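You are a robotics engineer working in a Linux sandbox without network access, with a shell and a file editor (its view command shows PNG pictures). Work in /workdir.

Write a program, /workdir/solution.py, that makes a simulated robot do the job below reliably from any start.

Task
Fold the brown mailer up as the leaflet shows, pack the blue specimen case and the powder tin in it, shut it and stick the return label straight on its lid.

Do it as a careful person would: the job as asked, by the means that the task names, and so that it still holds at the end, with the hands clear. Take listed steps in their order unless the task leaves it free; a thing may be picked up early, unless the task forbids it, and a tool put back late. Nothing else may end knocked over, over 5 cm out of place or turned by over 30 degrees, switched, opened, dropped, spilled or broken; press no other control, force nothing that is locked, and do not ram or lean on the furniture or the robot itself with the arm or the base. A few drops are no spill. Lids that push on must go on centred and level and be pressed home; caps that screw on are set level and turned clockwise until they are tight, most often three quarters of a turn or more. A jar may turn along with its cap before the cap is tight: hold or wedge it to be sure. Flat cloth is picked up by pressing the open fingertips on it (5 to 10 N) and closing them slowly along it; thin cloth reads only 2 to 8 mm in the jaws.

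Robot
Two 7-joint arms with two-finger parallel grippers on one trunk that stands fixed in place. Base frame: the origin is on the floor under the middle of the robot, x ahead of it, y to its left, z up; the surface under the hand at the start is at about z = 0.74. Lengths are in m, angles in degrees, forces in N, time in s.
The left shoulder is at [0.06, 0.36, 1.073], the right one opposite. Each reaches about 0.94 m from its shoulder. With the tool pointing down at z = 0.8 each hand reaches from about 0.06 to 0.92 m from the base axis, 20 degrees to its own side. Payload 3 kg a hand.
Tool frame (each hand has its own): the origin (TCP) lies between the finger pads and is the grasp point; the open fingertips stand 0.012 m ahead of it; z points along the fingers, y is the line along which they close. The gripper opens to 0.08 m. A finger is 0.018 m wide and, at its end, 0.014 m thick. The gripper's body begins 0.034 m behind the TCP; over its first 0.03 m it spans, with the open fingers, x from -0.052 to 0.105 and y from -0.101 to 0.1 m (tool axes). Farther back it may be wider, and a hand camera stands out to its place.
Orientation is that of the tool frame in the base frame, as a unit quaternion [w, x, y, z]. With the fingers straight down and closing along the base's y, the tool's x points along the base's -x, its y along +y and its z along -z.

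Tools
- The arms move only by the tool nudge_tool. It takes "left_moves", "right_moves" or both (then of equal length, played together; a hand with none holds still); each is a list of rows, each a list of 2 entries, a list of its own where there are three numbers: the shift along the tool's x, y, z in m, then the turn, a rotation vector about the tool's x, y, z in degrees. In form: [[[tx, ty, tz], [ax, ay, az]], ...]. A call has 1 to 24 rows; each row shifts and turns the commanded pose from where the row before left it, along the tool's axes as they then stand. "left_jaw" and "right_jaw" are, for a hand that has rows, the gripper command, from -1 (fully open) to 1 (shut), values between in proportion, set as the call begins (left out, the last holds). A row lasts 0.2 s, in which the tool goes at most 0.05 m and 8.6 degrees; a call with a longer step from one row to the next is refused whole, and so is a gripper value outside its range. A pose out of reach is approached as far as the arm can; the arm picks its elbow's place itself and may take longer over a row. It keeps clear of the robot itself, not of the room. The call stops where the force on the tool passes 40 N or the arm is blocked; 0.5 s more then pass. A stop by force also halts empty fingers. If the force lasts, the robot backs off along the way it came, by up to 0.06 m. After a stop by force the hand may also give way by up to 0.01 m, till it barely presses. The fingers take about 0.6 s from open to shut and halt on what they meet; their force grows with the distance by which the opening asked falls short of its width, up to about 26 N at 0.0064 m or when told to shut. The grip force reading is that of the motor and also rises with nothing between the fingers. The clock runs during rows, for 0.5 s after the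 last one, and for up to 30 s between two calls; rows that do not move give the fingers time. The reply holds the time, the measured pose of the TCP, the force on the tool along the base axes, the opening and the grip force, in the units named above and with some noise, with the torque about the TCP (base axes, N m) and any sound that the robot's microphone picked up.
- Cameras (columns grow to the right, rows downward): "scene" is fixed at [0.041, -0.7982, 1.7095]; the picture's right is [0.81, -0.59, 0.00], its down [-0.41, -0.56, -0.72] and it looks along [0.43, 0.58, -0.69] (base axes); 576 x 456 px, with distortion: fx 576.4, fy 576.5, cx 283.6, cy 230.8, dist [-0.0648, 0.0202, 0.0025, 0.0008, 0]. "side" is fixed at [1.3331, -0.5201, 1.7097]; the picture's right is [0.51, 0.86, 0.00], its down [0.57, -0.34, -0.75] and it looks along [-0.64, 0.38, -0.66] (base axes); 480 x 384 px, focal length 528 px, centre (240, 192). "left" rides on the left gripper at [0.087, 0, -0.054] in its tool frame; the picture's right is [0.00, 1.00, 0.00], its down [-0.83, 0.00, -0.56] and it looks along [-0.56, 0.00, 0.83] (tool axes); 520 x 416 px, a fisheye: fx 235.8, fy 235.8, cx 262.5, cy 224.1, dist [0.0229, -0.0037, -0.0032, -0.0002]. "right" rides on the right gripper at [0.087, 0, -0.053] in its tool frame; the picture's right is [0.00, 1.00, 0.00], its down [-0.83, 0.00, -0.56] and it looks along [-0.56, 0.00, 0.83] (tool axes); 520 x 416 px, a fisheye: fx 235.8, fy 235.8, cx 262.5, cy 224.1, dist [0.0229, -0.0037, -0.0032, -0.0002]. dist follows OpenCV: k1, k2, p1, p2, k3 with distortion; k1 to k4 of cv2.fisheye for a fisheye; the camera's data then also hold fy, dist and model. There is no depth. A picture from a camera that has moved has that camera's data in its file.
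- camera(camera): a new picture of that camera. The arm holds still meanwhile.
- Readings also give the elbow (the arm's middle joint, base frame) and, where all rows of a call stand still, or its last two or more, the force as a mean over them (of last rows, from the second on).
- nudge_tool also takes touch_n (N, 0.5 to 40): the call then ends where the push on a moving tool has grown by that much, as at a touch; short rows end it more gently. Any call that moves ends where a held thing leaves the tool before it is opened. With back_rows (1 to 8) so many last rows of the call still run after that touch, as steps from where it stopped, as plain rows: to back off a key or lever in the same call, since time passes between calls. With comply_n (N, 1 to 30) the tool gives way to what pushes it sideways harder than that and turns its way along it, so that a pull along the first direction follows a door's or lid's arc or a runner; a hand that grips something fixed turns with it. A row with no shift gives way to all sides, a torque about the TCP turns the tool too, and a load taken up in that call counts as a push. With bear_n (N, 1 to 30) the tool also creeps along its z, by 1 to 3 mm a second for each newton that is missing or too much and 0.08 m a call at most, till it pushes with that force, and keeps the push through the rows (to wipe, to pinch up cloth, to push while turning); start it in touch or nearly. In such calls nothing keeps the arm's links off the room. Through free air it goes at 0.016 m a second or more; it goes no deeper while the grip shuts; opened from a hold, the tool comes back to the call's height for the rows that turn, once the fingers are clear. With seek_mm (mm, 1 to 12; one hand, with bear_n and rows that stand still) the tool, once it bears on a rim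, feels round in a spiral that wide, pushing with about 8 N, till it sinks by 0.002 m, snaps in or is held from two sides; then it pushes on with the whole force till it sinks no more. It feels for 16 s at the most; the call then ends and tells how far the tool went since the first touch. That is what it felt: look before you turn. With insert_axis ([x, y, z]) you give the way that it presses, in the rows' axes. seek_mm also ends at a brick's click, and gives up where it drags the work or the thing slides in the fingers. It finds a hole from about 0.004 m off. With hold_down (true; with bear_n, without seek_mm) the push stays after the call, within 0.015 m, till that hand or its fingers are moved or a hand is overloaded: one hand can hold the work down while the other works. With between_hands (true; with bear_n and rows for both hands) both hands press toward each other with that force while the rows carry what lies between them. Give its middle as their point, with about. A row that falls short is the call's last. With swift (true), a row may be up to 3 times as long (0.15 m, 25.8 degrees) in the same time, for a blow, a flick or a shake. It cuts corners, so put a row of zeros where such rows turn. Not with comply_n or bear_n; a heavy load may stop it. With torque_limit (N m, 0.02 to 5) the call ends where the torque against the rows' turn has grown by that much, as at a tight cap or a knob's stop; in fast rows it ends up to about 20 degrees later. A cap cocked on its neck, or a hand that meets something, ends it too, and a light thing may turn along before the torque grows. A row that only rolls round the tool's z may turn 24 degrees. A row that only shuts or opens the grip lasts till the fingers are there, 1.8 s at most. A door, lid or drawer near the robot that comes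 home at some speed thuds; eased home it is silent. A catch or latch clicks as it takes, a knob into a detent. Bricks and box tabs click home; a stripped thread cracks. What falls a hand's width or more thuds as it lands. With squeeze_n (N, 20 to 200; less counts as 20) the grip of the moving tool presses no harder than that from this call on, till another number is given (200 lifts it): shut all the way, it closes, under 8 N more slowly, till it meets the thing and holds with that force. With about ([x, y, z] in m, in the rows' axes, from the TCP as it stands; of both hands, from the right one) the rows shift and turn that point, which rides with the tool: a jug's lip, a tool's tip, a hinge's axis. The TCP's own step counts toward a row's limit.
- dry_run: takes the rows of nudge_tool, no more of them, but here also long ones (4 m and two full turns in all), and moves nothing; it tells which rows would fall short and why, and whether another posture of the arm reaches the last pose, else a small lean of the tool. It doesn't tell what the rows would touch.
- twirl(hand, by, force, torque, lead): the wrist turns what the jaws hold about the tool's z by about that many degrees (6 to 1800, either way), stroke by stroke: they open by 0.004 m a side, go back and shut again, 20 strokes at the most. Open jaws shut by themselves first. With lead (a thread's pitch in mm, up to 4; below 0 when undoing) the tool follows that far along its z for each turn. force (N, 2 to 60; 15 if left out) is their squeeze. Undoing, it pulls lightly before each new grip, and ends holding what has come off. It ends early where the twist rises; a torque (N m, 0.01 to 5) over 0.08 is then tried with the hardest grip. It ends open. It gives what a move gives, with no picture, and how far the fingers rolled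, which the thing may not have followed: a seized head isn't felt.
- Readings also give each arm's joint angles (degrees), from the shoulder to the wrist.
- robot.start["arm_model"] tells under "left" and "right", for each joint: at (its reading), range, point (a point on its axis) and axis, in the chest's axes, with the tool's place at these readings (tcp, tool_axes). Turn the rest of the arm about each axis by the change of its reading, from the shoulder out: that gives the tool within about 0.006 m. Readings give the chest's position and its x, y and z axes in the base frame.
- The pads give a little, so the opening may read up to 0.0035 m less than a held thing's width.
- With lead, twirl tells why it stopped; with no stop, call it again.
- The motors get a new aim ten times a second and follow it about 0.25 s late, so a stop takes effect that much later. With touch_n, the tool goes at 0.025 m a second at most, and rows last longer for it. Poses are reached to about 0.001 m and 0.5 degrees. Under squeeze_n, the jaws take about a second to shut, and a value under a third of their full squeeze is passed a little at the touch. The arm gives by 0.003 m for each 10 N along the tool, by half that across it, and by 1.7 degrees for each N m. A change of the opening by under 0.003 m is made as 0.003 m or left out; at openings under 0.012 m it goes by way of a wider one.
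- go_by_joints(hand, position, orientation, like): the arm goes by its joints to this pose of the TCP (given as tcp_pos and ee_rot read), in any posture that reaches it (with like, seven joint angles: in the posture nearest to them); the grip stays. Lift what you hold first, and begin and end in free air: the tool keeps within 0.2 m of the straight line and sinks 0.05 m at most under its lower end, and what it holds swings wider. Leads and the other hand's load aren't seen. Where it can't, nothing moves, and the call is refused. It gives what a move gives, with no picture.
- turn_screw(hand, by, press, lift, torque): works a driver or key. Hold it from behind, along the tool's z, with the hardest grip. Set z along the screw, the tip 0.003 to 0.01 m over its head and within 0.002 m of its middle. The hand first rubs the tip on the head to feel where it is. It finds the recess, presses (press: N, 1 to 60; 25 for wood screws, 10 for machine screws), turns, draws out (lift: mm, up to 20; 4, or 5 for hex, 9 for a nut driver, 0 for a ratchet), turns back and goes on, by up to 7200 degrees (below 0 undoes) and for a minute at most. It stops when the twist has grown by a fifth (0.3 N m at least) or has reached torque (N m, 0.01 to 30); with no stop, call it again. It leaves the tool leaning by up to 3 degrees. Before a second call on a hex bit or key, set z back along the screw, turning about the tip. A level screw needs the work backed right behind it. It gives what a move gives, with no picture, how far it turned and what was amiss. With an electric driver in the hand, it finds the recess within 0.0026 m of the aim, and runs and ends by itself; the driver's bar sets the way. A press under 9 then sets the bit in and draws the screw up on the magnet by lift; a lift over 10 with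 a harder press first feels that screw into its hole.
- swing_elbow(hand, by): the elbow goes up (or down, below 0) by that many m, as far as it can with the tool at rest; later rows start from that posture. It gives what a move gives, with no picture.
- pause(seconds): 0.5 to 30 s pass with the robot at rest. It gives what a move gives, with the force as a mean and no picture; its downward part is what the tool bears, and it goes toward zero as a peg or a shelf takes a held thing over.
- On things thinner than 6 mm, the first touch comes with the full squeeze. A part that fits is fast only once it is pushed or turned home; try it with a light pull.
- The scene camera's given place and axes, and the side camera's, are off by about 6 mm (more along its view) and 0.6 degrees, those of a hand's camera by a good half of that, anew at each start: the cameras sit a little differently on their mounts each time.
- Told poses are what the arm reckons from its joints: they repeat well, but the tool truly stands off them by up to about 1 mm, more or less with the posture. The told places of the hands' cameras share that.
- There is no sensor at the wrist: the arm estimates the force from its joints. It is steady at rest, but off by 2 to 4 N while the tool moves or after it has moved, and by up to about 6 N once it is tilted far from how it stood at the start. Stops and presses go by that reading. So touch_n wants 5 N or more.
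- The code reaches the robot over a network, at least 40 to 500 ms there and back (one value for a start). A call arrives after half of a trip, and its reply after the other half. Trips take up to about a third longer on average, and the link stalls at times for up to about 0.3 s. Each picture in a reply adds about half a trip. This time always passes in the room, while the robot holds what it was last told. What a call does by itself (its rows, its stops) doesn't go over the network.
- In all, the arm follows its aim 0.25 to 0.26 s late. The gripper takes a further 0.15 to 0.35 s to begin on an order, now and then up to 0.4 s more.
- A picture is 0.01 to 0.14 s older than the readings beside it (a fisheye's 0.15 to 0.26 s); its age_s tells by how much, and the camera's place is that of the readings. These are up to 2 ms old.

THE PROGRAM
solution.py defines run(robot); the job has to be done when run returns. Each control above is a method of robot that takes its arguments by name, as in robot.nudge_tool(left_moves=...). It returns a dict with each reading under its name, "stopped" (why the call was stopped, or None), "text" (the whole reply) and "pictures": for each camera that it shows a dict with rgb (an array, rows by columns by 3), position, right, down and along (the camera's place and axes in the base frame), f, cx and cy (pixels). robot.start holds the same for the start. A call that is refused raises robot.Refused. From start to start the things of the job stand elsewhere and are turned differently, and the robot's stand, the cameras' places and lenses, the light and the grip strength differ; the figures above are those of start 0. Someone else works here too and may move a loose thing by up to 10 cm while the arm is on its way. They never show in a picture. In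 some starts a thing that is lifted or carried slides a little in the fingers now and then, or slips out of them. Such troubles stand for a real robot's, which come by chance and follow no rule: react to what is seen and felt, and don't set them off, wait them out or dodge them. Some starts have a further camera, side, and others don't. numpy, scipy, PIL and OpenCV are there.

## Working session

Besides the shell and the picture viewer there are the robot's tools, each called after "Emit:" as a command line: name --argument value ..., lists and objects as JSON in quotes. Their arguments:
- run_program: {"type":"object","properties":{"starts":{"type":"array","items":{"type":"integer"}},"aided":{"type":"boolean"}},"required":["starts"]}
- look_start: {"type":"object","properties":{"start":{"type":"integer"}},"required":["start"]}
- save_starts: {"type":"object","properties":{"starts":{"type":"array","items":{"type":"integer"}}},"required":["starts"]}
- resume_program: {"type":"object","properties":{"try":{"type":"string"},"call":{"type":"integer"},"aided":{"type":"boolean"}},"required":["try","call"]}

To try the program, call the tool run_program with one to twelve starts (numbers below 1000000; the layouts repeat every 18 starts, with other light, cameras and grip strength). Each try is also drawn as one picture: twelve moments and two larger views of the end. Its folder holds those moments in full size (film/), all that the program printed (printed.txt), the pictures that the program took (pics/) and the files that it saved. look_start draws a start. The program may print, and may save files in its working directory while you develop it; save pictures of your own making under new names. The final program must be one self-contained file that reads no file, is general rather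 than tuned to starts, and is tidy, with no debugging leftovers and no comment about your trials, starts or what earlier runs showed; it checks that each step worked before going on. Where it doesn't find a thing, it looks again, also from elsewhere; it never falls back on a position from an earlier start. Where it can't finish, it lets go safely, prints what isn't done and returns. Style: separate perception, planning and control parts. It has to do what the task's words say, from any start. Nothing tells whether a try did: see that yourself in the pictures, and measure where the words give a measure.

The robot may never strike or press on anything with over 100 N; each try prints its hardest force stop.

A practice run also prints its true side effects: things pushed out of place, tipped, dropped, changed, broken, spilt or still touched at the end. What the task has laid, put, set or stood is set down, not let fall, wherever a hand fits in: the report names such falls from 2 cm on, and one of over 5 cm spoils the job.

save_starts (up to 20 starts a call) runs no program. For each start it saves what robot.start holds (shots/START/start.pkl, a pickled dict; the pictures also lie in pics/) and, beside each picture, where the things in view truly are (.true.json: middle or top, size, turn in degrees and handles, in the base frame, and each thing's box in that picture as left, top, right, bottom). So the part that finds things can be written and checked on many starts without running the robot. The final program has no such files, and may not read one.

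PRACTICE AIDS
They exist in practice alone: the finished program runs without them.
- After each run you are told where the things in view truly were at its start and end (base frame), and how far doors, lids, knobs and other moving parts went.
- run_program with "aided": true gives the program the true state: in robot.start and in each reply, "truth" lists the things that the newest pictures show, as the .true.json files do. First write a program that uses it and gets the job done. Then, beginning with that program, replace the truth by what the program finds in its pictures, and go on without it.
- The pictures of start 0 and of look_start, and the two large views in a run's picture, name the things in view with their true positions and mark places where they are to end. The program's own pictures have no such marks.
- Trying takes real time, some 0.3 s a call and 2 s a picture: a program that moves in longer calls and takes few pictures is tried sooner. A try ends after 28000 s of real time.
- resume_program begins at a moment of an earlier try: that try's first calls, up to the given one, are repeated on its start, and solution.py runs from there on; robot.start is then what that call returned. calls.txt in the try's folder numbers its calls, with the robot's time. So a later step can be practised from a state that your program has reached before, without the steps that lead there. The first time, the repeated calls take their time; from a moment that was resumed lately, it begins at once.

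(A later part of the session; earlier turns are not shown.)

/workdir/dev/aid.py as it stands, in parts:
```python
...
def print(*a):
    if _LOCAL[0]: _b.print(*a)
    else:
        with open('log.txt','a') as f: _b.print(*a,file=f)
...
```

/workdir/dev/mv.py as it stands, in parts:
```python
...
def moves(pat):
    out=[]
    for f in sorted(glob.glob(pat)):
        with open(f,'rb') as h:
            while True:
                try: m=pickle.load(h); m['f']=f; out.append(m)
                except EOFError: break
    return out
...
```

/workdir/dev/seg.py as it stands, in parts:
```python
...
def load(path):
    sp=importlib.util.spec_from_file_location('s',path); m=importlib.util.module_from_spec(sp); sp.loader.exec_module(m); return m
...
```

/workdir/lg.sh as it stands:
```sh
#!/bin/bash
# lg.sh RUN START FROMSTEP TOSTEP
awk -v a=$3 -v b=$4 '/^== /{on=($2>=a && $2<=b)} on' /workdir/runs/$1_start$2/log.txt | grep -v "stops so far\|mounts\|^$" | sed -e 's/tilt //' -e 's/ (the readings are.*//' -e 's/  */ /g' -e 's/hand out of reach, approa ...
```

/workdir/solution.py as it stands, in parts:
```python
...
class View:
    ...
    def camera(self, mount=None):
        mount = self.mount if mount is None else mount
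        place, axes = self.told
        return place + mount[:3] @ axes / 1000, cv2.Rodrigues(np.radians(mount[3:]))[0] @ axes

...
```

Emit:
run_program --starts '[248,249,237,234,245]' --aided true

```text
start 248: the program ran to its end; ended at 1029 s after 522 calls; force stops 1, the hardest at 49 N; side effects: none; picture: runs/065_start248/film.png
truly, at the start (base frame, m): brown mailer middle [0.495, -0.035, 0.741], turned -95.0 degrees; blue specimen case middle [0.518, 0.273, 0.749], turned -87.0 degrees; brown mailer inside top [0.499, -0.036, 0.743], turned -95.0 degrees; powder tin middle [0.621, 0.27, 0.749], turned -93.0 degrees; return label middle [0.547, -0.391, 0.816], turned -85.0 degrees; brown mailer left inner wall middle [0.512, 0.153, 0.741], turned to -0.0 degrees (shut 90.0, open 0.0); brown mailer left wall top middle [0.509, 0.119, 0.741], turned to -0.0 degrees (shut 90.0, open 0.0); brown mailer left outer wall middle [0.506, 0.084, 0.741], turned to -0.0 degrees (shut 90.0, open 0.0); brown mailer left back ear middle [0.586, 0.064, 0.741], turned to 0.0 degrees (shut 90.0, open 0.0); brown mailer right back ear middle [0.566, -0.15, 0.741], turned to 0.0 degrees (shut 90.0, open 0.0); brown mailer right wall top middle [0.48, -0.19, 0.741], turned to -0.0 degrees (shut 90.0, open 0.0); brown mailer right inner wall middle [0.477, -0.223, 0.741], turned to -0.0 degrees (shut 90.0, open 0.0); brown mailer right outer wall middle [0.484, -0.155, 0.741], turned to -0.0 degrees (shut 90.0, open 0.0); brown mailer left front ear middle [0.423, 0.079, 0.741], turned to -0.0 degrees (shut 90.0, open 0.0); brown mailer left lid wing middle [0.667, 0.049, 0.741], turned to 0.0 degrees (shut 90.0, open 0.0); brown mailer right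 lid wing middle [0.649, -0.15, 0.741], turned to 0.0 degrees (shut 90.0, open 0.0)
truly, at the end (base frame, m): brown mailer middle [0.452, -0.042, 0.741], turned -94.0 degrees; blue specimen case middle [0.455, -0.016, 0.752], turned -3.0 degrees; brown mailer inside top [0.456, -0.042, 0.743], turned -94.0 degrees; powder tin middle [0.441, -0.069, 0.752], turned -96.0 degrees; return label middle [0.449, -0.038, 0.804], turned -95.0 degrees; label feeder middle [0.59, -0.387, 0.777], turned -85.0 degrees; brown mailer left wall top middle [0.458, 0.043, 0.804], turned to 94.1 degrees (shut 90.0, open 0.0); brown mailer right wall top middle [0.447, -0.127, 0.804], turned to 93.0 degrees (shut 90.0, open 0.0); brown mailer left back ear middle [0.486, 0.041, 0.771], turned to 89.5 degrees (shut 90.0, open 0.0); brown mailer right back ear middle [0.475, -0.129, 0.771], turned to 89.5 degrees (shut 90.0, open 0.0); brown mailer left outer wall middle [0.458, 0.046, 0.773], turned to 89.6 degrees (shut 90.0, open 0.0); brown mailer right outer wall middle [0.446, -0.13, 0.773], turned to 89.6 degrees (shut 90.0, open 0.0); brown mailer left inner wall middle [0.457, 0.039, 0.773], turned to 85.2 degrees (shut 90.0, open 0.0); brown mailer left lid wing middle [0.458, 0.031, 0.78], turned to 99.8 degrees (shut 90.0, open 0.0); brown mailer right inner wall middle [0.447, -0.123, 0.774], turned to 86.4 degrees (shut 90.0, open 0.0); brown mailer right lid wing middle [0.449, -0.114, 0.78], turned to 103.3 degrees (shut 90.0, open 0.0)
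truly, parts that move: brown mailer left inner wall turns from 90 (shut) to 0 (open) degrees: -0 at the start, -0 to 109.1 on the way, 85.2 at the end; brown mailer left wall top turns from 90 (shut) to 0 (open) degrees: -0 at the start, -0.8 to 99.5 on the way, 94.1 at the end; brown mailer left outer wall turns from 90 (shut) to 0 (open) degrees: -0 at the start, -3.9 to 90.4 on the way, 89.6 at the end; brown mailer left back ear turns from 90 (shut) to 0 (open) degrees: 0 at the start, -0.8 to 157 on the way, 89.5 at the end; brown mailer right back ear turns from 90 (shut) to 0 (open) degrees: 0 at the start, -0.3 to 156.3 on the way, 89.5 at the end; brown mailer right wall top turns from 90 (shut) to 0 (open) degrees: -0 at the start, -0 to 98.4 on the way, 93 at the end; brown mailer right inner wall turns from 90 (shut) to 0 (open) degrees: -0 at the start, -0 to 109.7 on the way, 86.4 at the end; brown mailer right outer wall turns from 90 (shut) to 0 (open) degrees: -0 at the start, -0.8 to 90.4 on the way, 89.6 at the end

start 249: the program ran to its end; ended at 933 s after 551 calls; force stops 2, the hardest at 40 N; side effects: none; picture: runs/065_start249/film.png
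truly, at the start (base frame, m): brown mailer middle [0.548, 0.141, 0.741], turned -118.0 degrees; blue specimen case middle [0.47, 0.399, 0.749], turned -75.0 degrees; brown mailer inside top [0.551, 0.139, 0.743], turned -118.0 degrees; powder tin middle [0.641, 0.444, 0.749], turned -81.0 degrees; return label middle [0.564, -0.217, 0.816], turned -101.0 degrees; brown mailer left front ear middle [0.525, 0.274, 0.741], turned to -0.0 degrees (shut 90.0, open 0.0); brown mailer left wall top middle [0.619, 0.278, 0.741], turned to -0.0 degrees (shut 90.0, open 0.0); brown mailer left inner wall middle [0.635, 0.308, 0.741], turned to -0.0 degrees (shut 90.0, open 0.0); brown mailer left outer wall middle [0.603, 0.247, 0.741], turned to -0.0 degrees (shut 90.0, open 0.0); brown mailer front wall middle [0.474, 0.179, 0.741], turned to 0.0 degrees (shut 90.0, open 0.0); brown mailer right back ear middle [0.57, 0.007, 0.741], turned to 0.0 degrees (shut 90.0, open 0.0); brown mailer right lid wing middle [0.647, -0.024, 0.741], turned to 0.0 degrees (shut 90.0, open 0.0); brown mailer right wall top middle [0.476, 0.003, 0.741], turned to -0.0 degrees (shut 90.0, open 0.0); brown mailer right outer wall middle [0.492, 0.034, 0.741], turned to -0.0 degrees (shut 90.0, open 0.0); brown mailer right inner wall middle [0.46, -0.027, 0.741], turned to -0.0 degrees (shut 90.0, open 0.0); label feeder middle [0.606, -0.225, 0.777], turned -101.0 degrees
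truly, at the end (base frame, m): brown mailer middle [0.451, 0.111, 0.741], turned -93.0 degrees; blue specimen case middle [0.453, 0.137, 0.752], turned -2.0 degrees; powder tin middle [0.443, 0.084, 0.752], turned -83.0 degrees; return label middle [0.455, 0.111, 0.804], turned -93.0 degrees; label feeder middle [0.606, -0.225, 0.777], turned -101.0 degrees; brown mailer left wall top middle [0.456, 0.196, 0.804], turned to 94.6 degrees (shut 90.0, open 0.0); brown mailer right wall top middle [0.446, 0.026, 0.804], turned to 93.3 degrees (shut 90.0, open 0.0); brown mailer left back ear middle [0.484, 0.194, 0.771], turned to 89.5 degrees (shut 90.0, open 0.0); brown mailer right back ear middle [0.475, 0.024, 0.771], turned to 89.5 degrees (shut 90.0, open 0.0); brown mailer left outer wall middle [0.456, 0.199, 0.773], turned to 89.6 degrees (shut 90.0, open 0.0); brown mailer left inner wall middle [0.455, 0.192, 0.773], turned to 84.8 degrees (shut 90.0, open 0.0); brown mailer left lid wing middle [0.456, 0.184, 0.779], turned to 98.3 degrees (shut 90.0, open 0.0); brown mailer right outer wall middle [0.446, 0.022, 0.773], turned to 89.6 degrees (shut 90.0, open 0.0); brown mailer right inner wall middle [0.447, 0.029, 0.773], turned to 86.0 degrees (shut 90.0, open 0.0); brown mailer right lid wing middle [0.449, 0.039, 0.78], turned to 103.2 degrees (shut 90.0, open 0.0); brown mailer left front ear middle [0.426, 0.197, 0.772], turned to 89.4 degrees (shut 90.0, open 0.0)
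truly, parts that move: brown mailer left front ear turns from 90 (shut) to 0 (open) degrees: -0 at the start, -2.1 to 147.3 on the way, 89.4 at the end; brown mailer left wall top turns from 90 (shut) to 0 (open) degrees: -0 at the start, -0.5 to 98.8 on the way, 94.6 at the end; brown mailer left inner wall turns from 90 (shut) to 0 (open) degrees: -0 at the start, -0 to 109.3 on the way, 84.8 at the end; brown mailer left outer wall turns from 90 (shut) to 0 (open) degrees: -0 at the start, -2.9 to 90.4 on the way, 89.6 at the end; brown mailer front wall turns from 90 (shut) to 0 (open) degrees: 0 at the start, -48.8 to 136.2 on the way, 89.2 at the end; brown mailer right back ear turns from 90 (shut) to 0 (open) degrees: 0 at the start, 0 to 154.5 on the way, 89.5 at the end; brown mailer right lid wing turns from 90 (shut) to 0 (open) degrees: 0 at the start, 0 to 172 on the way, 103.2 at the end; brown mailer right wall top turns from 90 (shut) to 0 (open) degrees: -0 at the start, -0 to 98.2 on the way, 93.3 at the end

start 237: the program ran to its end; ended at 874 s after 523 calls; force stops 0; side effects: none; picture: runs/065_start237/film.png
truly, at the start (base frame, m): brown mailer middle [0.525, -0.052, 0.741], turned -110.0 degrees; blue specimen case middle [0.484, 0.3, 0.749], turned -71.0 degrees; brown mailer inside top [0.529, -0.054, 0.743], turned -110.0 degrees; powder tin middle [0.635, 0.352, 0.749], turned -103.0 degrees; return label middle [0.536, -0.319, 0.816], turned -80.0 degrees; brown mailer left inner wall middle [0.589, 0.125, 0.741], turned to -0.0 degrees (shut 90.0, open 0.0); label feeder middle [0.578, -0.311, 0.777], turned -80.0 degrees; brown mailer left wall top middle [0.578, 0.093, 0.741], turned to -0.0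 degrees (shut 90.0, open 0.0); brown mailer right lid wing middle [0.646, -0.202, 0.741], turned to 0.0 degrees (shut 90.0, open 0.0); brown mailer left front ear middle [0.485, 0.077, 0.741], turned to -0.0 degrees (shut 90.0, open 0.0); brown mailer left outer wall middle [0.566, 0.061, 0.741], turned to -0.0 degrees (shut 90.0, open 0.0); brown mailer right back ear middle [0.566, -0.181, 0.741], turned to 0.0 degrees (shut 90.0, open 0.0); brown mailer lid middle [0.68, -0.108, 0.741], turned to -0.0 degrees (shut 90.0, open 0.0); brown mailer right wall top middle [0.473, -0.198, 0.741], turned to -0.0 degrees (shut 90.0, open 0.0); brown mailer right outer wall middle [0.485, -0.165, 0.741], turned to -0.0 degrees (shut 90.0, open 0.0); brown mailer right inner wall middle [0.462, -0.23, 0.741], turned to -0.0 degrees (shut 90.0, open 0.0)
truly, at the end (base frame, m): brown mailer middle [0.459, 0.003, 0.741], turned -93.0 degrees; blue specimen case middle [0.462, 0.03, 0.752], turned -3.0 degrees; brown mailer inside top [0.463, 0.003, 0.743], turned -93.0 degrees; return label middle [0.457, 0.007, 0.804], turned -94.0 degrees; label feeder middle [0.578, -0.311, 0.777], turned -80.0 degrees; brown mailer left wall top middle [0.464, 0.088, 0.804], turned to 94.2 degrees (shut 90.0, open 0.0); brown mailer right wall top middle [0.454, -0.082, 0.804], turned to 91.6 degrees (shut 90.0, open 0.0); brown mailer left back ear middle [0.492, 0.086, 0.771], turned to 89.5 degrees (shut 90.0, open 0.0); brown mailer right back ear middle [0.483, -0.084, 0.771], turned to 89.5 degrees (shut 90.0, open 0.0); brown mailer left outer wall middle [0.464, 0.091, 0.773], turned to 89.6 degrees (shut 90.0, open 0.0); brown mailer right outer wall middle [0.454, -0.085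, 0.773], turned to 89.6 degrees (shut 90.0, open 0.0); brown mailer left inner wall middle [0.464, 0.084, 0.773], turned to 85.2 degrees (shut 90.0, open 0.0); brown mailer left lid wing middle [0.465, 0.077, 0.779], turned to 98.3 degrees (shut 90.0, open 0.0); brown mailer right inner wall middle [0.455, -0.078, 0.774], turned to 87.8 degrees (shut 90.0, open 0.0); brown mailer right lid wing middle [0.457, -0.069, 0.78], turned to 103.2 degrees (shut 90.0, open 0.0); brown mailer left front ear middle [0.435, 0.09, 0.772], turned to 89.4 degrees (shut 90.0, open 0.0)
truly, parts that move: brown mailer left inner wall turns from 90 (shut) to 0 (open) degrees: -0 at the start, -0 to 109.6 on the way, 85.2 at the end; brown mailer left wall top turns from 90 (shut) to 0 (open) degrees: -0 at the start, -0.4 to 99.5 on the way, 94.2 at the end; brown mailer right lid wing turns from 90 (shut) to 0 (open) degrees: 0 at the start, 0 to 172 on the way, 103.2 at the end; brown mailer left front ear turns from 90 (shut) to 0 (open) degrees: -0 at the start, -2.5 to 150.3 on the way, 89.4 at the end; brown mailer left outer wall turns from 90 (shut) to 0 (open) degrees: -0 at the start, -2.9 to 90.4 on the way, 89.6 at the end; brown mailer right back ear turns from 90 (shut) to 0 (open) degrees: 0 at the start, 0 to 157.3 on the way, 89.5 at the end; brown mailer lid turns from 90 (shut) to 0 (open) degrees: -0 at the start, -2.9 to 91.5 on the way, 91.5 at the end; brown mailer right wall top turns from 90 (shut) to 0 (open) degrees: -0 at the start, -0 to 99.2 on the way, 91.6 at the end

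start 234: the program ran to its end; ended at 973 s after 581 calls; force stops 0; side effects: none; picture: runs/065_start234/film.png
truly, at the start (base frame, m): brown mailer middle [0.535, -0.007, 0.741], turned -93.0 degrees; blue specimen case middle [0.519, 0.277, 0.749], turned -102.0 degrees; brown mailer inside top [0.539, -0.007, 0.743], turned -93.0 degrees; powder tin middle [0.634, 0.325, 0.749], turned -96.0 degrees; return label middle [0.531, -0.348, 0.816], turned -86.0 degrees; brown mailer right outer wall middle [0.528, -0.127, 0.741], turned to -0.0 degrees (shut 90.0, open 0.0); brown mailer right wall top middle [0.526, -0.162, 0.741], turned to -0.0 degrees (shut 90.0, open 0.0); brown mailer right inner wall middle [0.524, -0.196, 0.741], turned to -0.0 degrees (shut 90.0, open 0.0); brown mailer right back ear middle [0.61, -0.119, 0.741], turned to 0.0 degrees (shut 90.0, open 0.0); brown mailer right front ear middle [0.447, -0.11, 0.741], turned to -0.0 degrees (shut 90.0, open 0.0); brown mailer back wall middle [0.618, -0.012, 0.741], turned to -0.0 degrees (shut 90.0, open 0.0); brown mailer front wall middle [0.452, -0.002, 0.741], turned to 0.0 degrees (shut 90.0, open 0.0); brown mailer right lid wing middle [0.693, -0.116, 0.741], turned to 0.0 degrees (shut 90.0, open 0.0); label feeder middle [0.574, -0.346, 0.777], turned -86.0 degrees; brown mailer left inner wall middle [0.545, 0.181, 0.741], turned to -0.0 degrees (shut 90.0, open 0.0); brown mailer left wall top middle [0.543, 0.147, 0.741], turned to -0.0 degrees (shut 90.0, open 0.0)
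truly, at the end (base frame, m): brown mailer middle [0.454, -0.021, 0.741], turned -93.0 degrees; blue specimen case middle [0.459, 0.006, 0.752], turned -2.0 degrees; brown mailer inside top [0.458, -0.021, 0.743], turned -93.0 degrees; powder tin middle [0.443, -0.046, 0.752], turned -98.0 degrees; return label middle [0.455, -0.02, 0.804], turned -94.0 degrees; label feeder middle [0.574, -0.346, 0.777], turned -86.0 degrees; brown mailer left wall top middle [0.459, 0.064, 0.804], turned to 94.0 degrees (shut 90.0, open 0.0); brown mailer right wall top middle [0.448, -0.106, 0.804], turned to 90.7 degrees (shut 90.0, open 0.0); brown mailer left back ear middle [0.487, 0.063, 0.771], turned to 89.5 degrees (shut 90.0, open 0.0); brown mailer right back ear middle [0.477, -0.107, 0.771], turned to 89.5 degrees (shut 90.0, open 0.0); brown mailer left outer wall middle [0.459, 0.068, 0.773], turned to 89.6 degrees (shut 90.0, open 0.0); brown mailer right outer wall middle [0.448, -0.109, 0.773], turned to 89.6 degrees (shut 90.0, open 0.0); brown mailer left inner wall middle [0.458, 0.061, 0.773], turned to 85.3 degrees (shut 90.0, open 0.0); brown mailer left lid wing middle [0.46, 0.053, 0.779], turned to 98.5 degrees (shut 90.0, open 0.0); brown mailer right inner wall middle [0.449, -0.102, 0.774], turned to 88.7 degrees (shut 90.0, open 0.0); brown mailer right lid wing middle [0.451, -0.092, 0.78], turned to 103.3 degrees (shut 90.0, open 0.0)
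truly, parts that move: brown mailer right outer wall turns from 90 (shut) to 0 (open) degrees: -0 at the start, -3.4 to 90.4 on the way, 89.6 at the end; brown mailer right wall top turns from 90 (shut) to 0 (open) degrees: -0 at the start, -0 to 98.9 on the way, 90.7 at the end; brown mailer right inner wall turns from 90 (shut) to 0 (open) degrees: -0 at the start, -0 to 110.4 on the way, 88.7 at the end; brown mailer right back ear turns from 90 (shut) to 0 (open) degrees: 0 at the start, 0 to 156.8 on the way, 89.5 at the end; brown mailer right front ear turns from 90 (shut) to 0 (open) degrees: -0 at the start, -3.9 to 149.3 on the way, 89.4 at the end; brown mailer back wall turns from 90 (shut) to 0 (open) degrees: -0 at the start, -0 to 139 on the way, 91.1 at the end; brown mailer front wall turns from 90 (shut) to 0 (open) degrees: 0 at the start, -47.6 to 137.7 on the way, 89.3 at the end; brown mailer right lid wing turns from 90 (shut) to 0 (open) degrees: 0 at the start, 0 to 172 on the way, 103.3 at the end

start 245: the program ran to its end; ended at 862 s after 473 calls; force stops 1, the hardest at 40 N; side effects: none; picture: runs/065_start245/film.png
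truly, at the start (base frame, m): brown mailer middle [0.587, -0.006, 0.741], turned -110.0 degrees; blue specimen case middle [0.643, 0.397, 0.749], turned -63.0 degrees; brown mailer inside top [0.591, -0.008, 0.743], turned -110.0 degrees; powder tin middle [0.749, 0.349, 0.749], turned -127.0 degrees; return label middle [0.67, -0.256, 0.816], turned -96.0 degrees; brown mailer left front ear middle [0.547, 0.123, 0.741], turned to -0.0 degrees (shut 90.0, open 0.0); label feeder middle [0.713, -0.261, 0.777], turned -96.0 degrees; brown mailer left inner wall middle [0.651, 0.171, 0.741], turned to -0.0 degrees (shut 90.0, open 0.0); brown mailer right wall top middle [0.534, -0.152, 0.741], turned to -0.0 degrees (shut 90.0, open 0.0); brown mailer right inner wall middle [0.522, -0.184, 0.741], turned to -0.0 degrees (shut 90.0, open 0.0); brown mailer right back ear middle [0.627, -0.135, 0.741], turned to 0.0 degrees (shut 90.0, open 0.0); brown mailer left wall top middle [0.64, 0.139, 0.741], turned to -0.0 degrees (shut 90.0, open 0.0); brown mailer right outer wall middle [0.546, -0.119, 0.741], turned to -0.0 degrees (shut 90.0, open 0.0); brown mailer left outer wall middle [0.628, 0.107, 0.741], turned to -0.0 degrees (shut 90.0, open 0.0); brown mailer right lid wing middle [0.707, -0.156, 0.741], turned to 0.0 degrees (shut 90.0, open 0.0); brown mailer right front ear middle [0.473, -0.079, 0.741], turned to -0.0 degrees (shut 90.0, open 0.0)
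truly, at the end (base frame, m): brown mailer middle [0.518, 0.088, 0.741], turned -94.0 degrees; blue specimen case middle [0.519, 0.118, 0.752], turned -5.0 degrees; brown mailer inside top [0.522, 0.088, 0.743], turned -94.0 degrees; powder tin middle [0.493, 0.064, 0.752], turned -140.0 degrees; return label middle [0.67, -0.256, 0.816], turned -96.0 degrees; label feeder middle [0.713, -0.261, 0.777], turned -96.0 degrees; brown mailer right wall top middle [0.512, 0.003, 0.805], turned to 90.4 degrees (shut 90.0, open 0.0); brown mailer left wall top middle [0.525, 0.173, 0.804], turned to 94.4 degrees (shut 90.0, open 0.0); brown mailer right back ear middle [0.54, 0.001, 0.771], turned to 89.5 degrees (shut 90.0, open 0.0); brown mailer left back ear middle [0.553, 0.171, 0.771], turned to 89.5 degrees (shut 90.0, open 0.0); brown mailer right outer wall middle [0.512, 0.0, 0.773], turned to 89.6 degrees (shut 90.0, open 0.0); brown mailer left outer wall middle [0.525, 0.176, 0.773], turned to 89.6 degrees (shut 90.0, open 0.0); brown mailer right lid wing middle [0.511, 0.017, 0.789], turned to 103.2 degrees (shut 90.0, open 0.0); brown mailer left lid wing middle [0.522, 0.162, 0.789], turned to 98.5 degrees (shut 90.0, open 0.0); brown mailer right inner wall middle [0.512, 0.007, 0.774], turned to 88.9 degrees (shut 90.0, open 0.0); brown mailer left inner wall middle [0.524, 0.169, 0.773], turned to 85.0 degrees (shut 90.0, open 0.0)
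truly, parts that move: brown mailer left front ear turns from 90 (shut) to 0 (open) degrees: -0 at the start, -2.9 to 147.7 on the way, 89.4 at the end; brown mailer left inner wall turns from 90 (shut) to 0 (open) degrees: -0 at the start, -0 to 109.5 on the way, 85 at the end; brown mailer right wall top turns from 90 (shut) to 0 (open) degrees: -0 at the start, -0 to 99.3 on the way, 90.4 at the end; brown mailer right inner wall turns from 90 (shut) to 0 (open) degrees: -0 at the start, -0 to 110.1 on the way, 88.9 at the end; brown mailer right back ear turns from 90 (shut) to 0 (open) degrees: 0 at the start, 0 to 155.7 on the way, 89.5 at the end; brown mailer left wall top turns from 90 (shut) to 0 (open) degrees: -0 at the start, -0.5 to 98.7 on the way, 94.4 at the end; brown mailer right outer wall turns from 90 (shut) to 0 (open) degrees: -0 at the start, -3.3 to 90.4 on the way, 89.6 at the end; brown mailer left outer wall turns from 90 (shut) to 0 (open) degrees: -0 at the start, -3 to 90.4 on the way, 89.6 at the end
TROUBLE 10 do(10) the right hand fell 7 mm short
```

```bash
cd /workdir; for s in 248 249 237 234 245; do echo "# $s"; awk '/^== /{st=$2} /^Trouble/{print st,$0}' runs/065_start$s/log.txt | cut -c1-150; done; ./lg.sh 065 245 8 10 200 | head -70
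```

```text
# 248
# 249
7 Trouble: the left hand was stopped in row 3 (left hand): the force on the tool passed its limit at 40 N (the readings are from after the stop); the 
# 237
# 234
9 Trouble: the tin is not where it seemed to be.
9 Trouble: the left hand lost what it held.
# 245
10 Trouble: the right hand was stopped in row 4 (right hand): the force on the tool passed its limit at 40 N (the readings are from after the stop); t
10 Trouble: the right hand fell 8 mm short.
10 Trouble: the right hand fell 8 mm short.
10 Trouble: the right hand fell 7 mm short.
== 8 do(8)
 SEEN 19 case err -1.1 1.3 yaw -63/-63
 SEEN 20 near case [ 1.1 -1.9 0. ]
picked t526 c291 517 86 -0.0 0 rwt=91 rbe=89 row=90 riw=89 lbe=89 rfe=89 low=90 F [0 1 1] [1 1 0] w 47.6 50.1 z 9.2 180.3
in t533 c293 517 86 -0.0 0 liw=88 fw=90 low=90 lfe=89 lwt=91 lbe=89 bw=89 riw=89 rfe=89 row=90 F [ 0 1 -1] [-1 0 0] w 47.6 50.1 z 22.4 180.3 case [ 4. 29. 22.] 0.0 0
packed t538 c295 517 88 0.0 0 lwt=91 low=90 lfe=89 liw=88 lbe=89 rwt=91 rbe=89 F [ 1 -3 -1] [2 0 0] w 52.6 50.1 z 161.7 180.3 case [ 4. 29. 12.] 0.0 0
 SEEN 21 locate q=0.97 err -1.4 1.0 -0.1 fw=90/-99 bw=89/-99 l=-1/-0 lfe=82/89 lbe=93/89 low=89/90 lwt=90/91 liw=90/88 rfe=86/-99 rbe=96/-99 row=87/-99 rwt=91/91 riw=90/-99
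== 9 do(9)
 SEEN 22 tin err -0.3 -0.9 yaw 0/-127
 SEEN 23 near tin [1. 1. 0.]
picked t561 c310 517 88 0.0 0 rwt=91 rbe=89 row=90 riw=89 rfe=89 lbe=89 F [0 0 0] [-1 0 0] w 48.7 50.1 z 8.3 180.3 case [ 4. 27. 12.] 0.0 0
in t568 c312 517 88 -0.3 0 fw=90 riw=89 rfe=89 row=90 rwt=91 bw=89 rbe=89 liw=88 lfe=89 low=90 F [2 0 0] [-1 1 2] w 48.7 50.1 z 21.4 180.3 case [ 4. 27. 12.] 0.0 0 r tin [ -8. -29. 22.] -127.0 0
packed t573 c314 517 86 -0.0 0 lwt=91 low=90 lfe=89 liw=88 lbe=89 rwt=91 rbe=89 row=90 F [ 1 0 -1] [ 2 -1 2] w 53.8 50.1 z 160.5 180.3 case [ 4. 26. 12.] 0.0 0 r tin [ -8. -30. 12.] -127.0 0
 SEEN 24 locate q=0.96 err -1.5 0.9 0.1 fw=90/-99 bw=89/-99 l=-1/-0 lfe=81/89 lbe=93/89 low=90/90 lwt=90/91 liw=90/88 rfe=86/-99 rbe=96/-99 row=88/-99 rwt=92/91 riw=90/-99
== 10 do(10)
pressing t590 c324 517 86 0.0 0 lwt=93 low=90 liw=87 lfe=90 lbe=90 fw=90 bw=89 F [ 1 3 18] [ 1 -1 1] w 49.6 50.1 z 74.5 180.5 case [ 5. 28. 12.] 0.0 0 r tin [ -8. -28. 12.] -127.0 0
140 t600 c327 516 86 0.0 0 rw=141 lwt=94 low=90 liw=85 lfe=90 lbe=90 rwt=91 rbe=89 F [ 1 3 17] [2 0 2] w 49.6 50.1 z 74.4 119.2 case [ 5. 28. 12.] 0.0 0 r tin [ -8. -28. 12.] -127.0 0
pinched t605 c330 516 86 0.0 0 rw=172 lwt=94 low=90 liw=85 lfe=90 lbe=90 rwt=91 rbe=89 F [ 1 3 18] [3 1 0] w 49.6 6.7 z 74.4 120.0 case [ 5. 28. 12.] 0.0 0 r tin [ -8. -28. 12.] -127.0 0
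left t608 c332 517 87 -2.0 0 rw=172 rwt=91 rbe=89 riw=89 bw=90 row=90 rfe=89 fw=90 F [1 2 0] [2 2 0] w 49.8 6.2 z 179.6 120.0 case [ 6. 29. 12.] -2.0 0 r tin [ -8. -26. 12.] -129.0 0
flap t619 c336 518 88 -2.0 0 rw=172 f=125 rwt=91 lwt=94 rbe=89 riw=89 bw=90 row=90 liw=85 F [ 1 -1 4] [2 6 2] w 79.8 6.2 z 142.5 120.0 case [ 6. 30. 12.] -2.0 0 r tin [ -8. -26. 12.] -128.0 0
140 t632 c341 518 87 -2.0 0 rw=172 lw=135 lwt=94 f=70 rwt=90 lbe=89 rbe=89 liw=85 low=90 riw=89 F [1 4 0] [4 0 0] w 49.8 6.2 z 119.8 119.9 case [ 5. 30. 12.] -3.0 0 r tin [-20. -25. 12.] -139.0 0
pinched t637 c344 516 86 0.0 0 rw=172 lw=172 f=70 lwt=94 rwt=90 lbe=89 rbe=89 liw=85 riw=89 bw=90 F [2 2 0] [1 2 2] w 6.2 6.4 z 119.5 120.0 case [ 2. 29. 12.] -1.0 0 r tin [-22. -27. 12.] -137.0 0
left t640 c346 518 88 -2.0 0 rw=172 f=70 rwt=90 rbe=89 riw=89 bw=90 row=90 rfe=89 lw=99 fw=90 F [ 3 1 -1] [ 1 2 -1] w 80.1 6.2 z 180.3 119.9 case [ 3. 30. 12.] -3.0 0 r tin [-23. -24. 12.] -139.0 0
 SEEN 25 locate q=0.92 err -0.6 1.2 0.3 fw=90/90 bw=90/90 l=-1/-0 f=70/70 lfe=83/-99 lbe=93/-99 lw=100/99 low=91/-99 lwt=90/-99 liw=90/-99 rfe=86/89 rbe=96/89 rw=100/172 row=88/90 rwt=92/90 riw=90/89
pressing t660 c355 519 89 -3.0 0 rw=172 lwt=94 low=90 liw=85 lfe=90 lbe=90 lw=99 f=70 rwt=90 rbe=89 F [ 0 2 18] [2 1 0] w 49.8 6.2 z 74.6 119.9 case [ 0. 29. 12.] -4.0 0 r tin [-23. -26. 12.] -140.0 0
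left t664 c357 518 88 -4.0 0 lwt=94 low=90 liw=85 lfe=90 lw=99 lbe=90 fw=90 bw=91 f=70 rw=104 F [ 0 2 17] [ 3 0 -1] w 49.8 79.5 z 74.6 179.4 case [-1. 28. 12.] -4.0 0 r tin [-24. -26. 12.] -140.0 0
 SEEN 26 locate q=0.90 err -1.5 1.3 0.4 fw=91/90 bw=90/91 l=2/1 f=70/70 lfe=83/90 lbe=93/90 lw=100/99 low=94/90 lwt=90/94 liw=90/85 rfe=86/-99 rbe=96/-99 rw=100/104 row=88/-99 rwt=92/-99 riw=90/-99
68 t681 c365 518 88 -4.0 0 lwt=94 f=109 lw=98 l=66 low=90 liw=85 lfe=90 lbe=90 fw=90 rw=103 rwt=90 F [ 1 2 18] [-1 -3 4] w 49.8 44.2 z 74.6 80.1 case [-0. 28. 12.] -4.0 0 r tin [-23. -27. 12.] -140.0 
 STOP stopped in row 3 (right hand): the held thing left the tool; the commanded pose is now the measured one
86 t683 c367 518 88 -4.0 0 lwt=94 lw=98 l=81 f=98 low=90 liw=85 lfe=89 fw=90 lbe=90 rw=103 rwt=90 F [2 2 0] [ 2 -6 10] w 50.1 43.7 z 74.8 73.6 case [-0. 29. 12.] -4.0 0 r tin [-23. -27. 12.] -140.0 0
 STOP stopped in row 4 (right hand): the force on the tool passed its limit at 40 N
trouble t686 c369 518 88 -4.0 0 lwt=94 lw=98 l=81 f=97 low=90 liw=85 lfe=89 fw=90 lbe=90 rw=103 rwt=90 F [3 2 1] [ 0 -1 3] w 49.8 43.4 z 74.8 73.9 case [-0. 29. 12.] -4.0 0 r tin [-23. -27. 12.] -140.
 J [-11 40 7 125 80 84 15] [ 28 33 19 113 -19 36 -27]
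Trouble: the right hand was stopped in row 4 (right hand): the force on the tool passed its limit at 40 N
 SEEN 27 locate q=0.94 err -0.7 2.1 0.3 fw=89/-99 bw=90/-99 l=85/81 f=89/97 lfe=82/89 lbe=93/90 lw=100/98 low=91/90 lwt=90/94 liw=90/85 rfe=86/-99 rbe=96/90 rw=100/-99 row=88/-99 rwt=92/90 riw=90/-99
 SEEN 28 locate q=0.99 err -0.9 1.1 -0.0 fw=88/-99 bw=91/-99 l=81/81 f=89/-99 lfe=82/-99 lbe=93/90 lw=100/98 low=91/90 lwt=90/94 liw=90/-99 rfe=86/89 rbe=96/90 rw=100/103 row=87/90 rwt=92/90 riw=90/89
pressing t722 c391 518 88 -4.0 0 lwt=94 lw=98 low=90 liw=85 lfe=90 lbe=90 l=81 f=98 fw=90 bw=91 rw=103 F [-1 4 20] [-1 -2 1] w 49.8 79.5 z 74.4 180.4 case [-0. 29. 12.] -4.0 0 r tin [-23. -27. 12.] -1
 SEEN 29 locate q=0.95 err -0.8 1.2 0.0 fw=87/90 bw=91/91 l=81/81 f=89/98 lfe=82/90 lbe=93/90 lw=100/98 low=90/90 lwt=90/94 liw=90/85 rfe=85/-99 rbe=96/-99 rw=100/103 row=86/-99 rwt=92/-99 riw=90/-99
trouble t739 c400 518 88 -4.0 0 lwt=94 lw=98 l=81 low=90 liw=85 lfe=90 f=98 lbe=90 fw=90 rw=103 rwt=90 F [ 0 4 19] [10 -4 29] w 49.8 41.2 z 74.4 86.8 case [-0. 29. 12.] -4.0 0 r tin [-23. -27. 12.] -1
 J [-11 41 8 124 79 84 16] [ 42 29 4 118 -42 25 -3]
Trouble: the right hand fell 8 mm short.
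 SEEN 30 locate q=0.98 err -0.8 1.7 0.0 fw=89/-99 bw=91/-99 l=80/81 f=88/-99 lfe=81/89 lbe=93/90 lw=100/98 low=90/90 lwt=90/94 liw=90/85 rfe=85/-99 rbe=96/90 rw=100/-99 row=88/90 rwt=93/90 riw=90/-99
 SEEN 31 locate q=0.97 err -0.9 0.9 -0.0 fw=89/-99 bw=91/-99 l=81/81 f=86/-99 lfe=81/-99 lbe=93/90 lw=100/98 low=91/90 lwt=91/94 liw=90/-99 rfe=85/89 rbe=96/90 rw=100/103 row=87/90 rwt=93/90 riw=90/89
pressing t777 c423 518 88 -4.0 0 lwt=94 lw=98 low=90 liw=85 lfe=90 lbe=90 l=81 f=98 fw=90 bw=91 rw=103 F [ 0 2 18] [ 4 -1 0] w 49.8 80.1 z 74.5 179.7 case [-0. 29. 12.] -4.0 0 r tin [-22. -26. 12.] -1
 SEEN 32 locate q=0.97 err -0.6 0.9 -0.1 fw=88/90 bw=91/91 l=80/81 f=84/98 lfe=81/90 lbe=93/90 lw=100/98 low=88/90 lwt=90/94 liw=90/85 rfe=85/-99 rbe=96/-99 rw=100/103 row=87/-99 rwt=93/-99 riw=90/-99
trouble t792 c432 518 88 -4.0 0 lwt=94 lw=98 l=81 low=90 liw=85 lfe=90 f=98 lbe=90 fw=90 rw=103 rwt=90 F [ 0 3 18] [ 8 -3 29] w 49.8 41.7 z 74.5 86.8 case [-1. 29. 12.] -4.0 0 r tin [-23. -27. 12.] -1
 J [-11 41 8 124 79 84 16] [ 42 29 3 118 -42 25 -3]
Trouble: the right hand fell 8 mm short.
 SEEN 33 locate q=0.98 err -0.8 1.9 0.2 fw=89/-99 bw=91/-99 l=81/81 f=84/-99 lfe=83/89 lbe=93/90 lw=100/98 low=91/90 lwt=90/94 liw=90/85 rfe=85/-99 rbe=96/90 rw=100/-99 row=88/90 rwt=93/90 riw=90/-99
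 SEEN 34 locate q=0.98 err -1.1 0.8 0.2 fw=87/-99 bw=91/-99 l=81/81 f=84/-99 lfe=83/-99 lbe=93/90 lw=100/98 low=90/90 lwt=91/94 liw=90/-99 rfe=85/89 rbe=96/90 rw=100/103 row=87/90 rwt=93/90 riw=90/89
pressing t832 c455 518 88 -4.0 0 lwt=94 lw=98 low=90 liw=85 lfe=90 lbe=90 l=81 f=98 fw=90 bw=91 rw=103 F [ 0 2 18] [ 2 -2 3] w 49.8 79.8 z 74.6 179.7 case [-0. 29. 12.] -4.0 0 r tin [-22. -26. 12.] -1
 SEEN 35 locate q=0.95 err -0.7 0.9 -0.1 fw=87/90 bw=91/91 l=81/81 f=84/98 lfe=83/90 lbe=93/90 lw=100/98 low=88/90 lwt=91/94 liw=90/85 rfe=85/-99 rbe=96/-99 rw=100/103 row=87/-99 rwt=93/-99 riw=90/-99
trouble t846 c464 518 88 -4.0 0 lwt=94 lw=98 l=81 low=90 liw=85 lfe=90 f=97 lbe=90 fw=90 rw=103 rwt=90 F [ 1 3 18] [ 7 -7 31] w 49.8 41.4 z 74.7 86.6 case [-0. 29. 12.] -5.0 0 r tin [-22. -27. 12.] -1
 J [-12 41 8 124 78 84 16] [ 42 29 4 118 -42 25 -4]
Trouble: the right hand fell 7 mm short.
trouble t862 c473 518 88 -4.2 0 rwt=90 lwt=94 rbe=90 lbe=90 row=90 low=90 rw=103 lw=98 riw=89 liw=85 F [ 3 1 -1] [0 0 2] w 61.9 53.5 z 180.1 180.1 case [-0. 29. 12.] -5.0 0 r tin [-22. -27. 12.] -140.
 J [-22 38 2 107 67 100 33] [ 17 12 3 132 -25 20 -44]
TROUBLE the right hand fell 7 mm short [-21.8, 37.7, 1.7, 106.7, 66.8, 100.0, 33.3] [16.8, 11.6, 3.3, 131.9, -24.9, 20.4, -43.9]
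```

View /workdir/runs/065_start245/film.png

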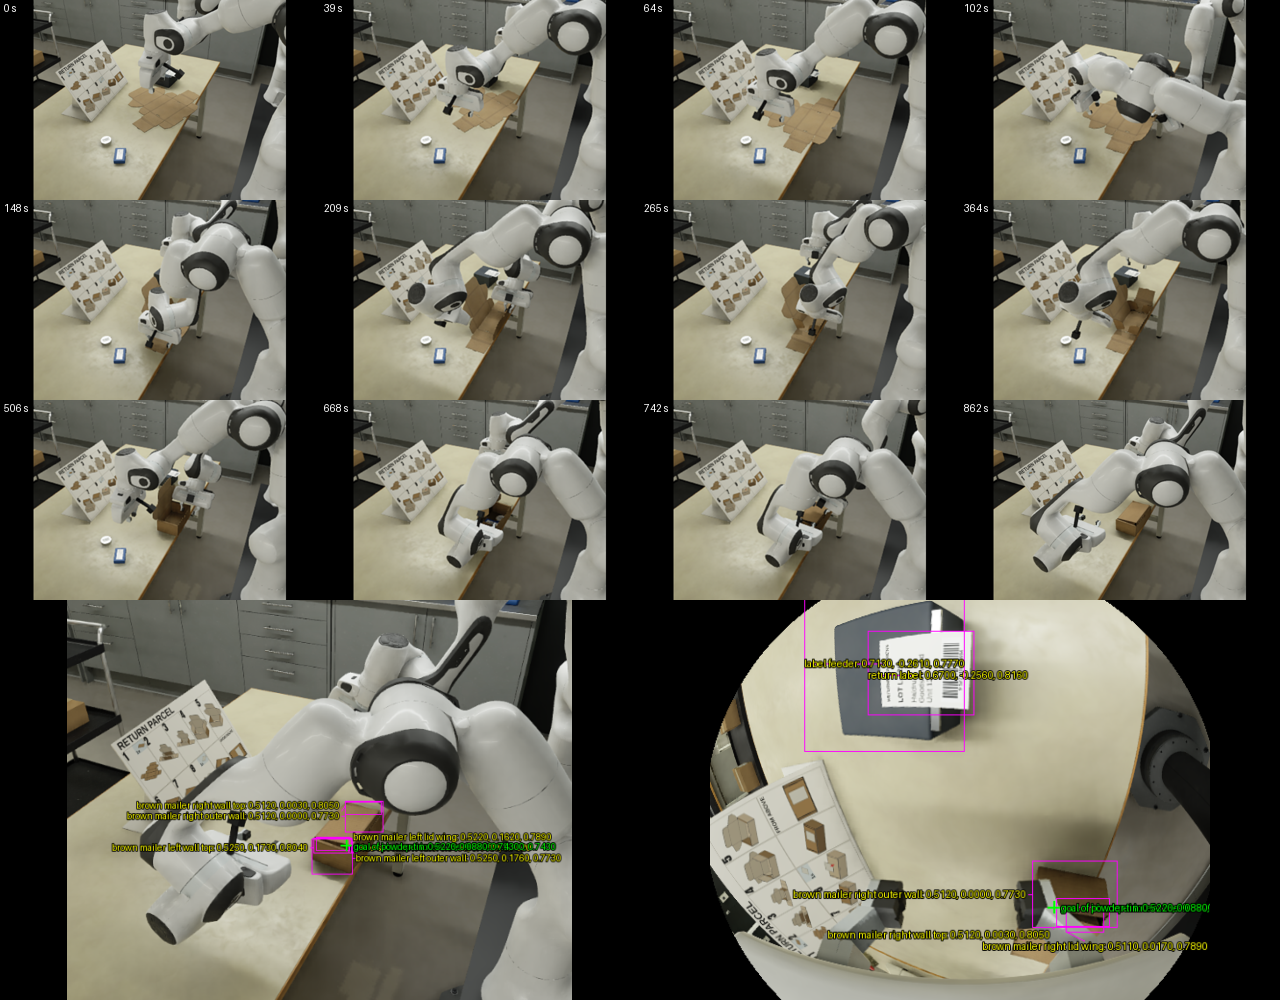

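```bash
cd /workdir; python3 - <<'E'
import glob,re
for f in sorted(glob.glob('runs/05[458]_start*/log.txt')+glob.glob('runs/065_start*/log.txt')):
    s=open(f).read()
    if '== 10' not in s: continue
    s=s[s.index('== 10'):]; s=s[:s.index('== 11')] if '== 11' in s else s
    r=re.findall(r'^(\S+) .*?case \[\s*(\S+?)\.\s.*?tin \[\s*(\S+?)\.\s',s,flags=re.M)[:10]
    print(f[5:-8],' '.join(f'{t}' for n,c,t in r),'| case',' '.join(c for n,c,t in r))
print([n for n,c,t in r])
E
cat dev/mv2.py | head -30; python3 dev/mv2.py 065_start245 334 346 | cut -c1-200
```

```text
054_start10 -11 -11 -11 -9 -8 -9 -11 -12 -13 -13 | case 3 3 3 6 6 7 3 4 1 1
054_start14 -7 -7 -7 -6 -6 -5 -7 -6 -6 -6 | case 2 2 2 4 4 5 1 4 2 2
054_start4 -7 -7 -7 -6 -7 -6 -8 -9 -10 -10 | case 3 3 3 5 5 5 1 3 -0 -0
054_start6 -7 -7 -7 -6 -6 -7 -10 -10 -11 -12 | case 2 2 2 3 4 3 -0 -0 -1 -2
054_start7 -6 -6 -6 -6 -6 -6 -8 -7 -7 -10 | case 3 2 3 3 3 4 1 3 2 1
055_start21 -7 -7 -7 -6 -6 -5 -7 -6 -6 -6 | case 5 5 5 8 7 8 5 7 6 5
055_start26 -6 -6 -6 -5 -5 -5 -7 -6 -5 -5 | case 5 4 4 7 6 7 4 6 5 5
055_start30 -7 -8 -8 -6 -5 -6 -8 -9 -10 -11 | case 6 6 6 8 9 8 5 6 3 2
055_start34 -8 -8 -8 -6 -6 -5 -7 -5 -7 -11 | case 4 4 4 7 7 8 5 8 4 2
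055_start35 -7 -7 -7 -6 -6 -5 -8 -7 -8 -8 | case 2 2 2 5 5 6 1 4 -0 -0
058_start19 -7 -7 -7 -6 -6 -6 -8 -9 -9 -9 | case 5 5 5 6 6 6 3 3 1 1
058_start20 -5 -5 -5 -5 -5 -6 -7 -7 -7 -7 | case 1 2 2 3 3 2 0 1 0 0
058_start23 -6 -6 -6 -6 -5 -5 -6 -7 -8 -8 | case 3 3 3 5 5 6 2 4 1 2
058_start27 -8 -8 -8 -7 -7 -8 -10 -11 -11 -14 | case 1 1 1 3 2 2 -2 -0 -3 -4
058_start29 -8 -8 -8 -8 -8 -8 -10 -9 -10 -10 | case 4 4 4 6 5 6 2 5 3 2
058_start33 -9 -9 -9 -8 -8 -8 -9 -10 -11 -13 | case -1 -1 -1 2 2 3 -0 1 -3 -4
065_start234 -9 -9 -9 -7 -7 -7 -9 -8 -8 -8 | case 4 4 4 7 7 8 4 7 4 4
065_start237 -6 -6 -6 -5 -5 -4 -5 -5 -6 -8 | case 1 1 1 4 4 4 2 4 1 0
065_start245 -8 -8 -8 -8 -8 -20 -22 -23 -23 -24 | case 5 5 5 6 6 5 2 3 0 -1
065_start248 -8 -8 -8 -6 -6 -6 -7 -8 -9 -11 | case 2 2 2 6 6 6 3 4 1 -1
065_start249 -6 -7 -7 -5 -5 -4 -6 -5 -6 -8 | case 1 1 1 5 4 5 2 4 1 0
['pressing', '140', 'pinched', 'left', 'flap', '140', 'pinched', 'left', 'pressing', 'left']
import pickle,sys,numpy as np
f=open('runs/%s/moves.pkl'%sys.argv[1],'rb'); a,b=int(sys.argv[2]),int(sys.argv[3])
while True:
    try: d=pickle.load(f)
    except EOFError: break
    if a<=d['n']<=b:
        r=d['r']; k=d['k']; h=[x for x in('left','right') if x+'_moves' in k or k.get('hand')==x]
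        print(d['n'],d['tool'][:5],h,len(k.get((h or [''])[0]+'_moves',[])),'t%.1f'%r['clock'],*[('%s %s %s'%(x[0].upper(),np.round(np.array(r[x+'_tcp_pos'])*1e3-(0,0,740)).astype(int),np.round(r[x+'_joint angles']).astype(int))) for x in('left','right')],(r['stopped'] or '')[:int(sys.argv[4]) if len(sys.argv)>4 else 60])
334 nudge ['left'] 6 t612.2 L [591 163 262] [ 13   8   7 120  -2  53  22] R [566  30 124] [ 13  35  13 116  98  56  30] 
335 nudge ['left'] 18 t616.3 L [528 162 155] [ 14  10   8 136  -1  34  24] R [565  30 124] [ 14  34  12 116  99  57  30] 
336 pause [] 0 t618.9 L [528 162 155] [ 14  10   8 136  -2  34  24] R [566  30 124] [ 14  34  12 116  99  57  30] 
337 nudge ['left'] 14 t622.3 L [556 277 251] [  8  -2   2 133   0  49  10] R [566  29 124] [ 14  34  12 116  99  57  30] 
338 nudge ['left'] 3 t623.4 L [606 332 193] [  4  11  -1 127   0  42   3] R [566  29 124] [ 14  34  12 116  99  57  30] 
339 go_by ['left'] 0 t625.8 L [605 344 184] [-17  28  -1 115  66  86  35] R [566  29 124] [ 14  34  12 116  99  57  30] 
340 nudge ['left'] 2 t627.2 L [615 268 154] [-12  31   3 116  71  79  34] R [566  29 124] [ 14  34  12 116  99  57  30] 
341 nudge ['left'] 19 t631.6 L [563 145 124] [ -5  29  11 126  83  67  28] R [566  29 124] [ 14  34  12 116  99  57  30] 
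342 nudge ['left'] 1 t632.4 L [566 145 124] [ -5  29  11 125  83  67  28] R [566  29 124] [ 14  34  12 116  99  57  30] 
343 nudge ['left'] 3 t634.1 L [566 145 123] [ -5  29  11 125  83  67  28] R [566  29 124] [ 14  35  12 116  98  57  31] 
344 pause [] 0 t636.7 L [566 145 123] [ -5  29  11 125  82  67  28] R [566  29 124] [ 14  35  12 116  98  57  31] 
345 nudge ['left'] 3 t638.4 L [540 145 124] [ -5  26  11 130  85  67  26] R [566  29 124] [ 14  34  12 116  99  57  30] 
346 nudge ['left'] 7 t640.5 L [606 344 184] [-18  28   0 115  65  86  35] R [566  29 124] [ 14  34  12 116  99  57  30] 
```

```bash
cd /workdir && sed -n '335,342p' runs/065_start245/calls.txt; python3 - <<'E'
import pickle
f=open('runs/065_start245/moves.pkl','rb'); C=[]
while True:
    try: d=pickle.load(f)
    except EOFError: break
    if 337<=d['n']<=341: C.append((d['tool'],d['k']))
import json
src='CALLS='+json.dumps(C)+'''
def show(robot,tag,r):
    T={t['name']:t for t in r.get('truth',[])}
    for cam in ('left','scene','right'):
        if 'powder tin' in T and 'brown mailer' in T: break
        T.update({t['name']:t for t in robot.camera(camera=cam)['truth']})
    print(tag,[(n[-4:],T[n]['centre'],T[n]['yaw'],T[n].get('tilt')) for n in ('brown mailer','powder tin','blue specimen case') if n in T],r.get('left_ft_force'),r.get('right_ft_force'))
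def run(robot):
    show(robot,'start',robot.start)
    for i,(tool,k) in enumerate(CALLS):
        show(robot,337+i,getattr(robot,tool)(**k))
'''
open('solution.py','w').write(src)
E
```

```text
335 616.3 s nudge_tool
336 618.9 s pause
337 622.3 s nudge_tool
338 623.4 s nudge_tool
339 625.8 s go_by_joints
340 627.2 s nudge_tool
341 631.6 s nudge_tool
342 632.4 s nudge_tool
```

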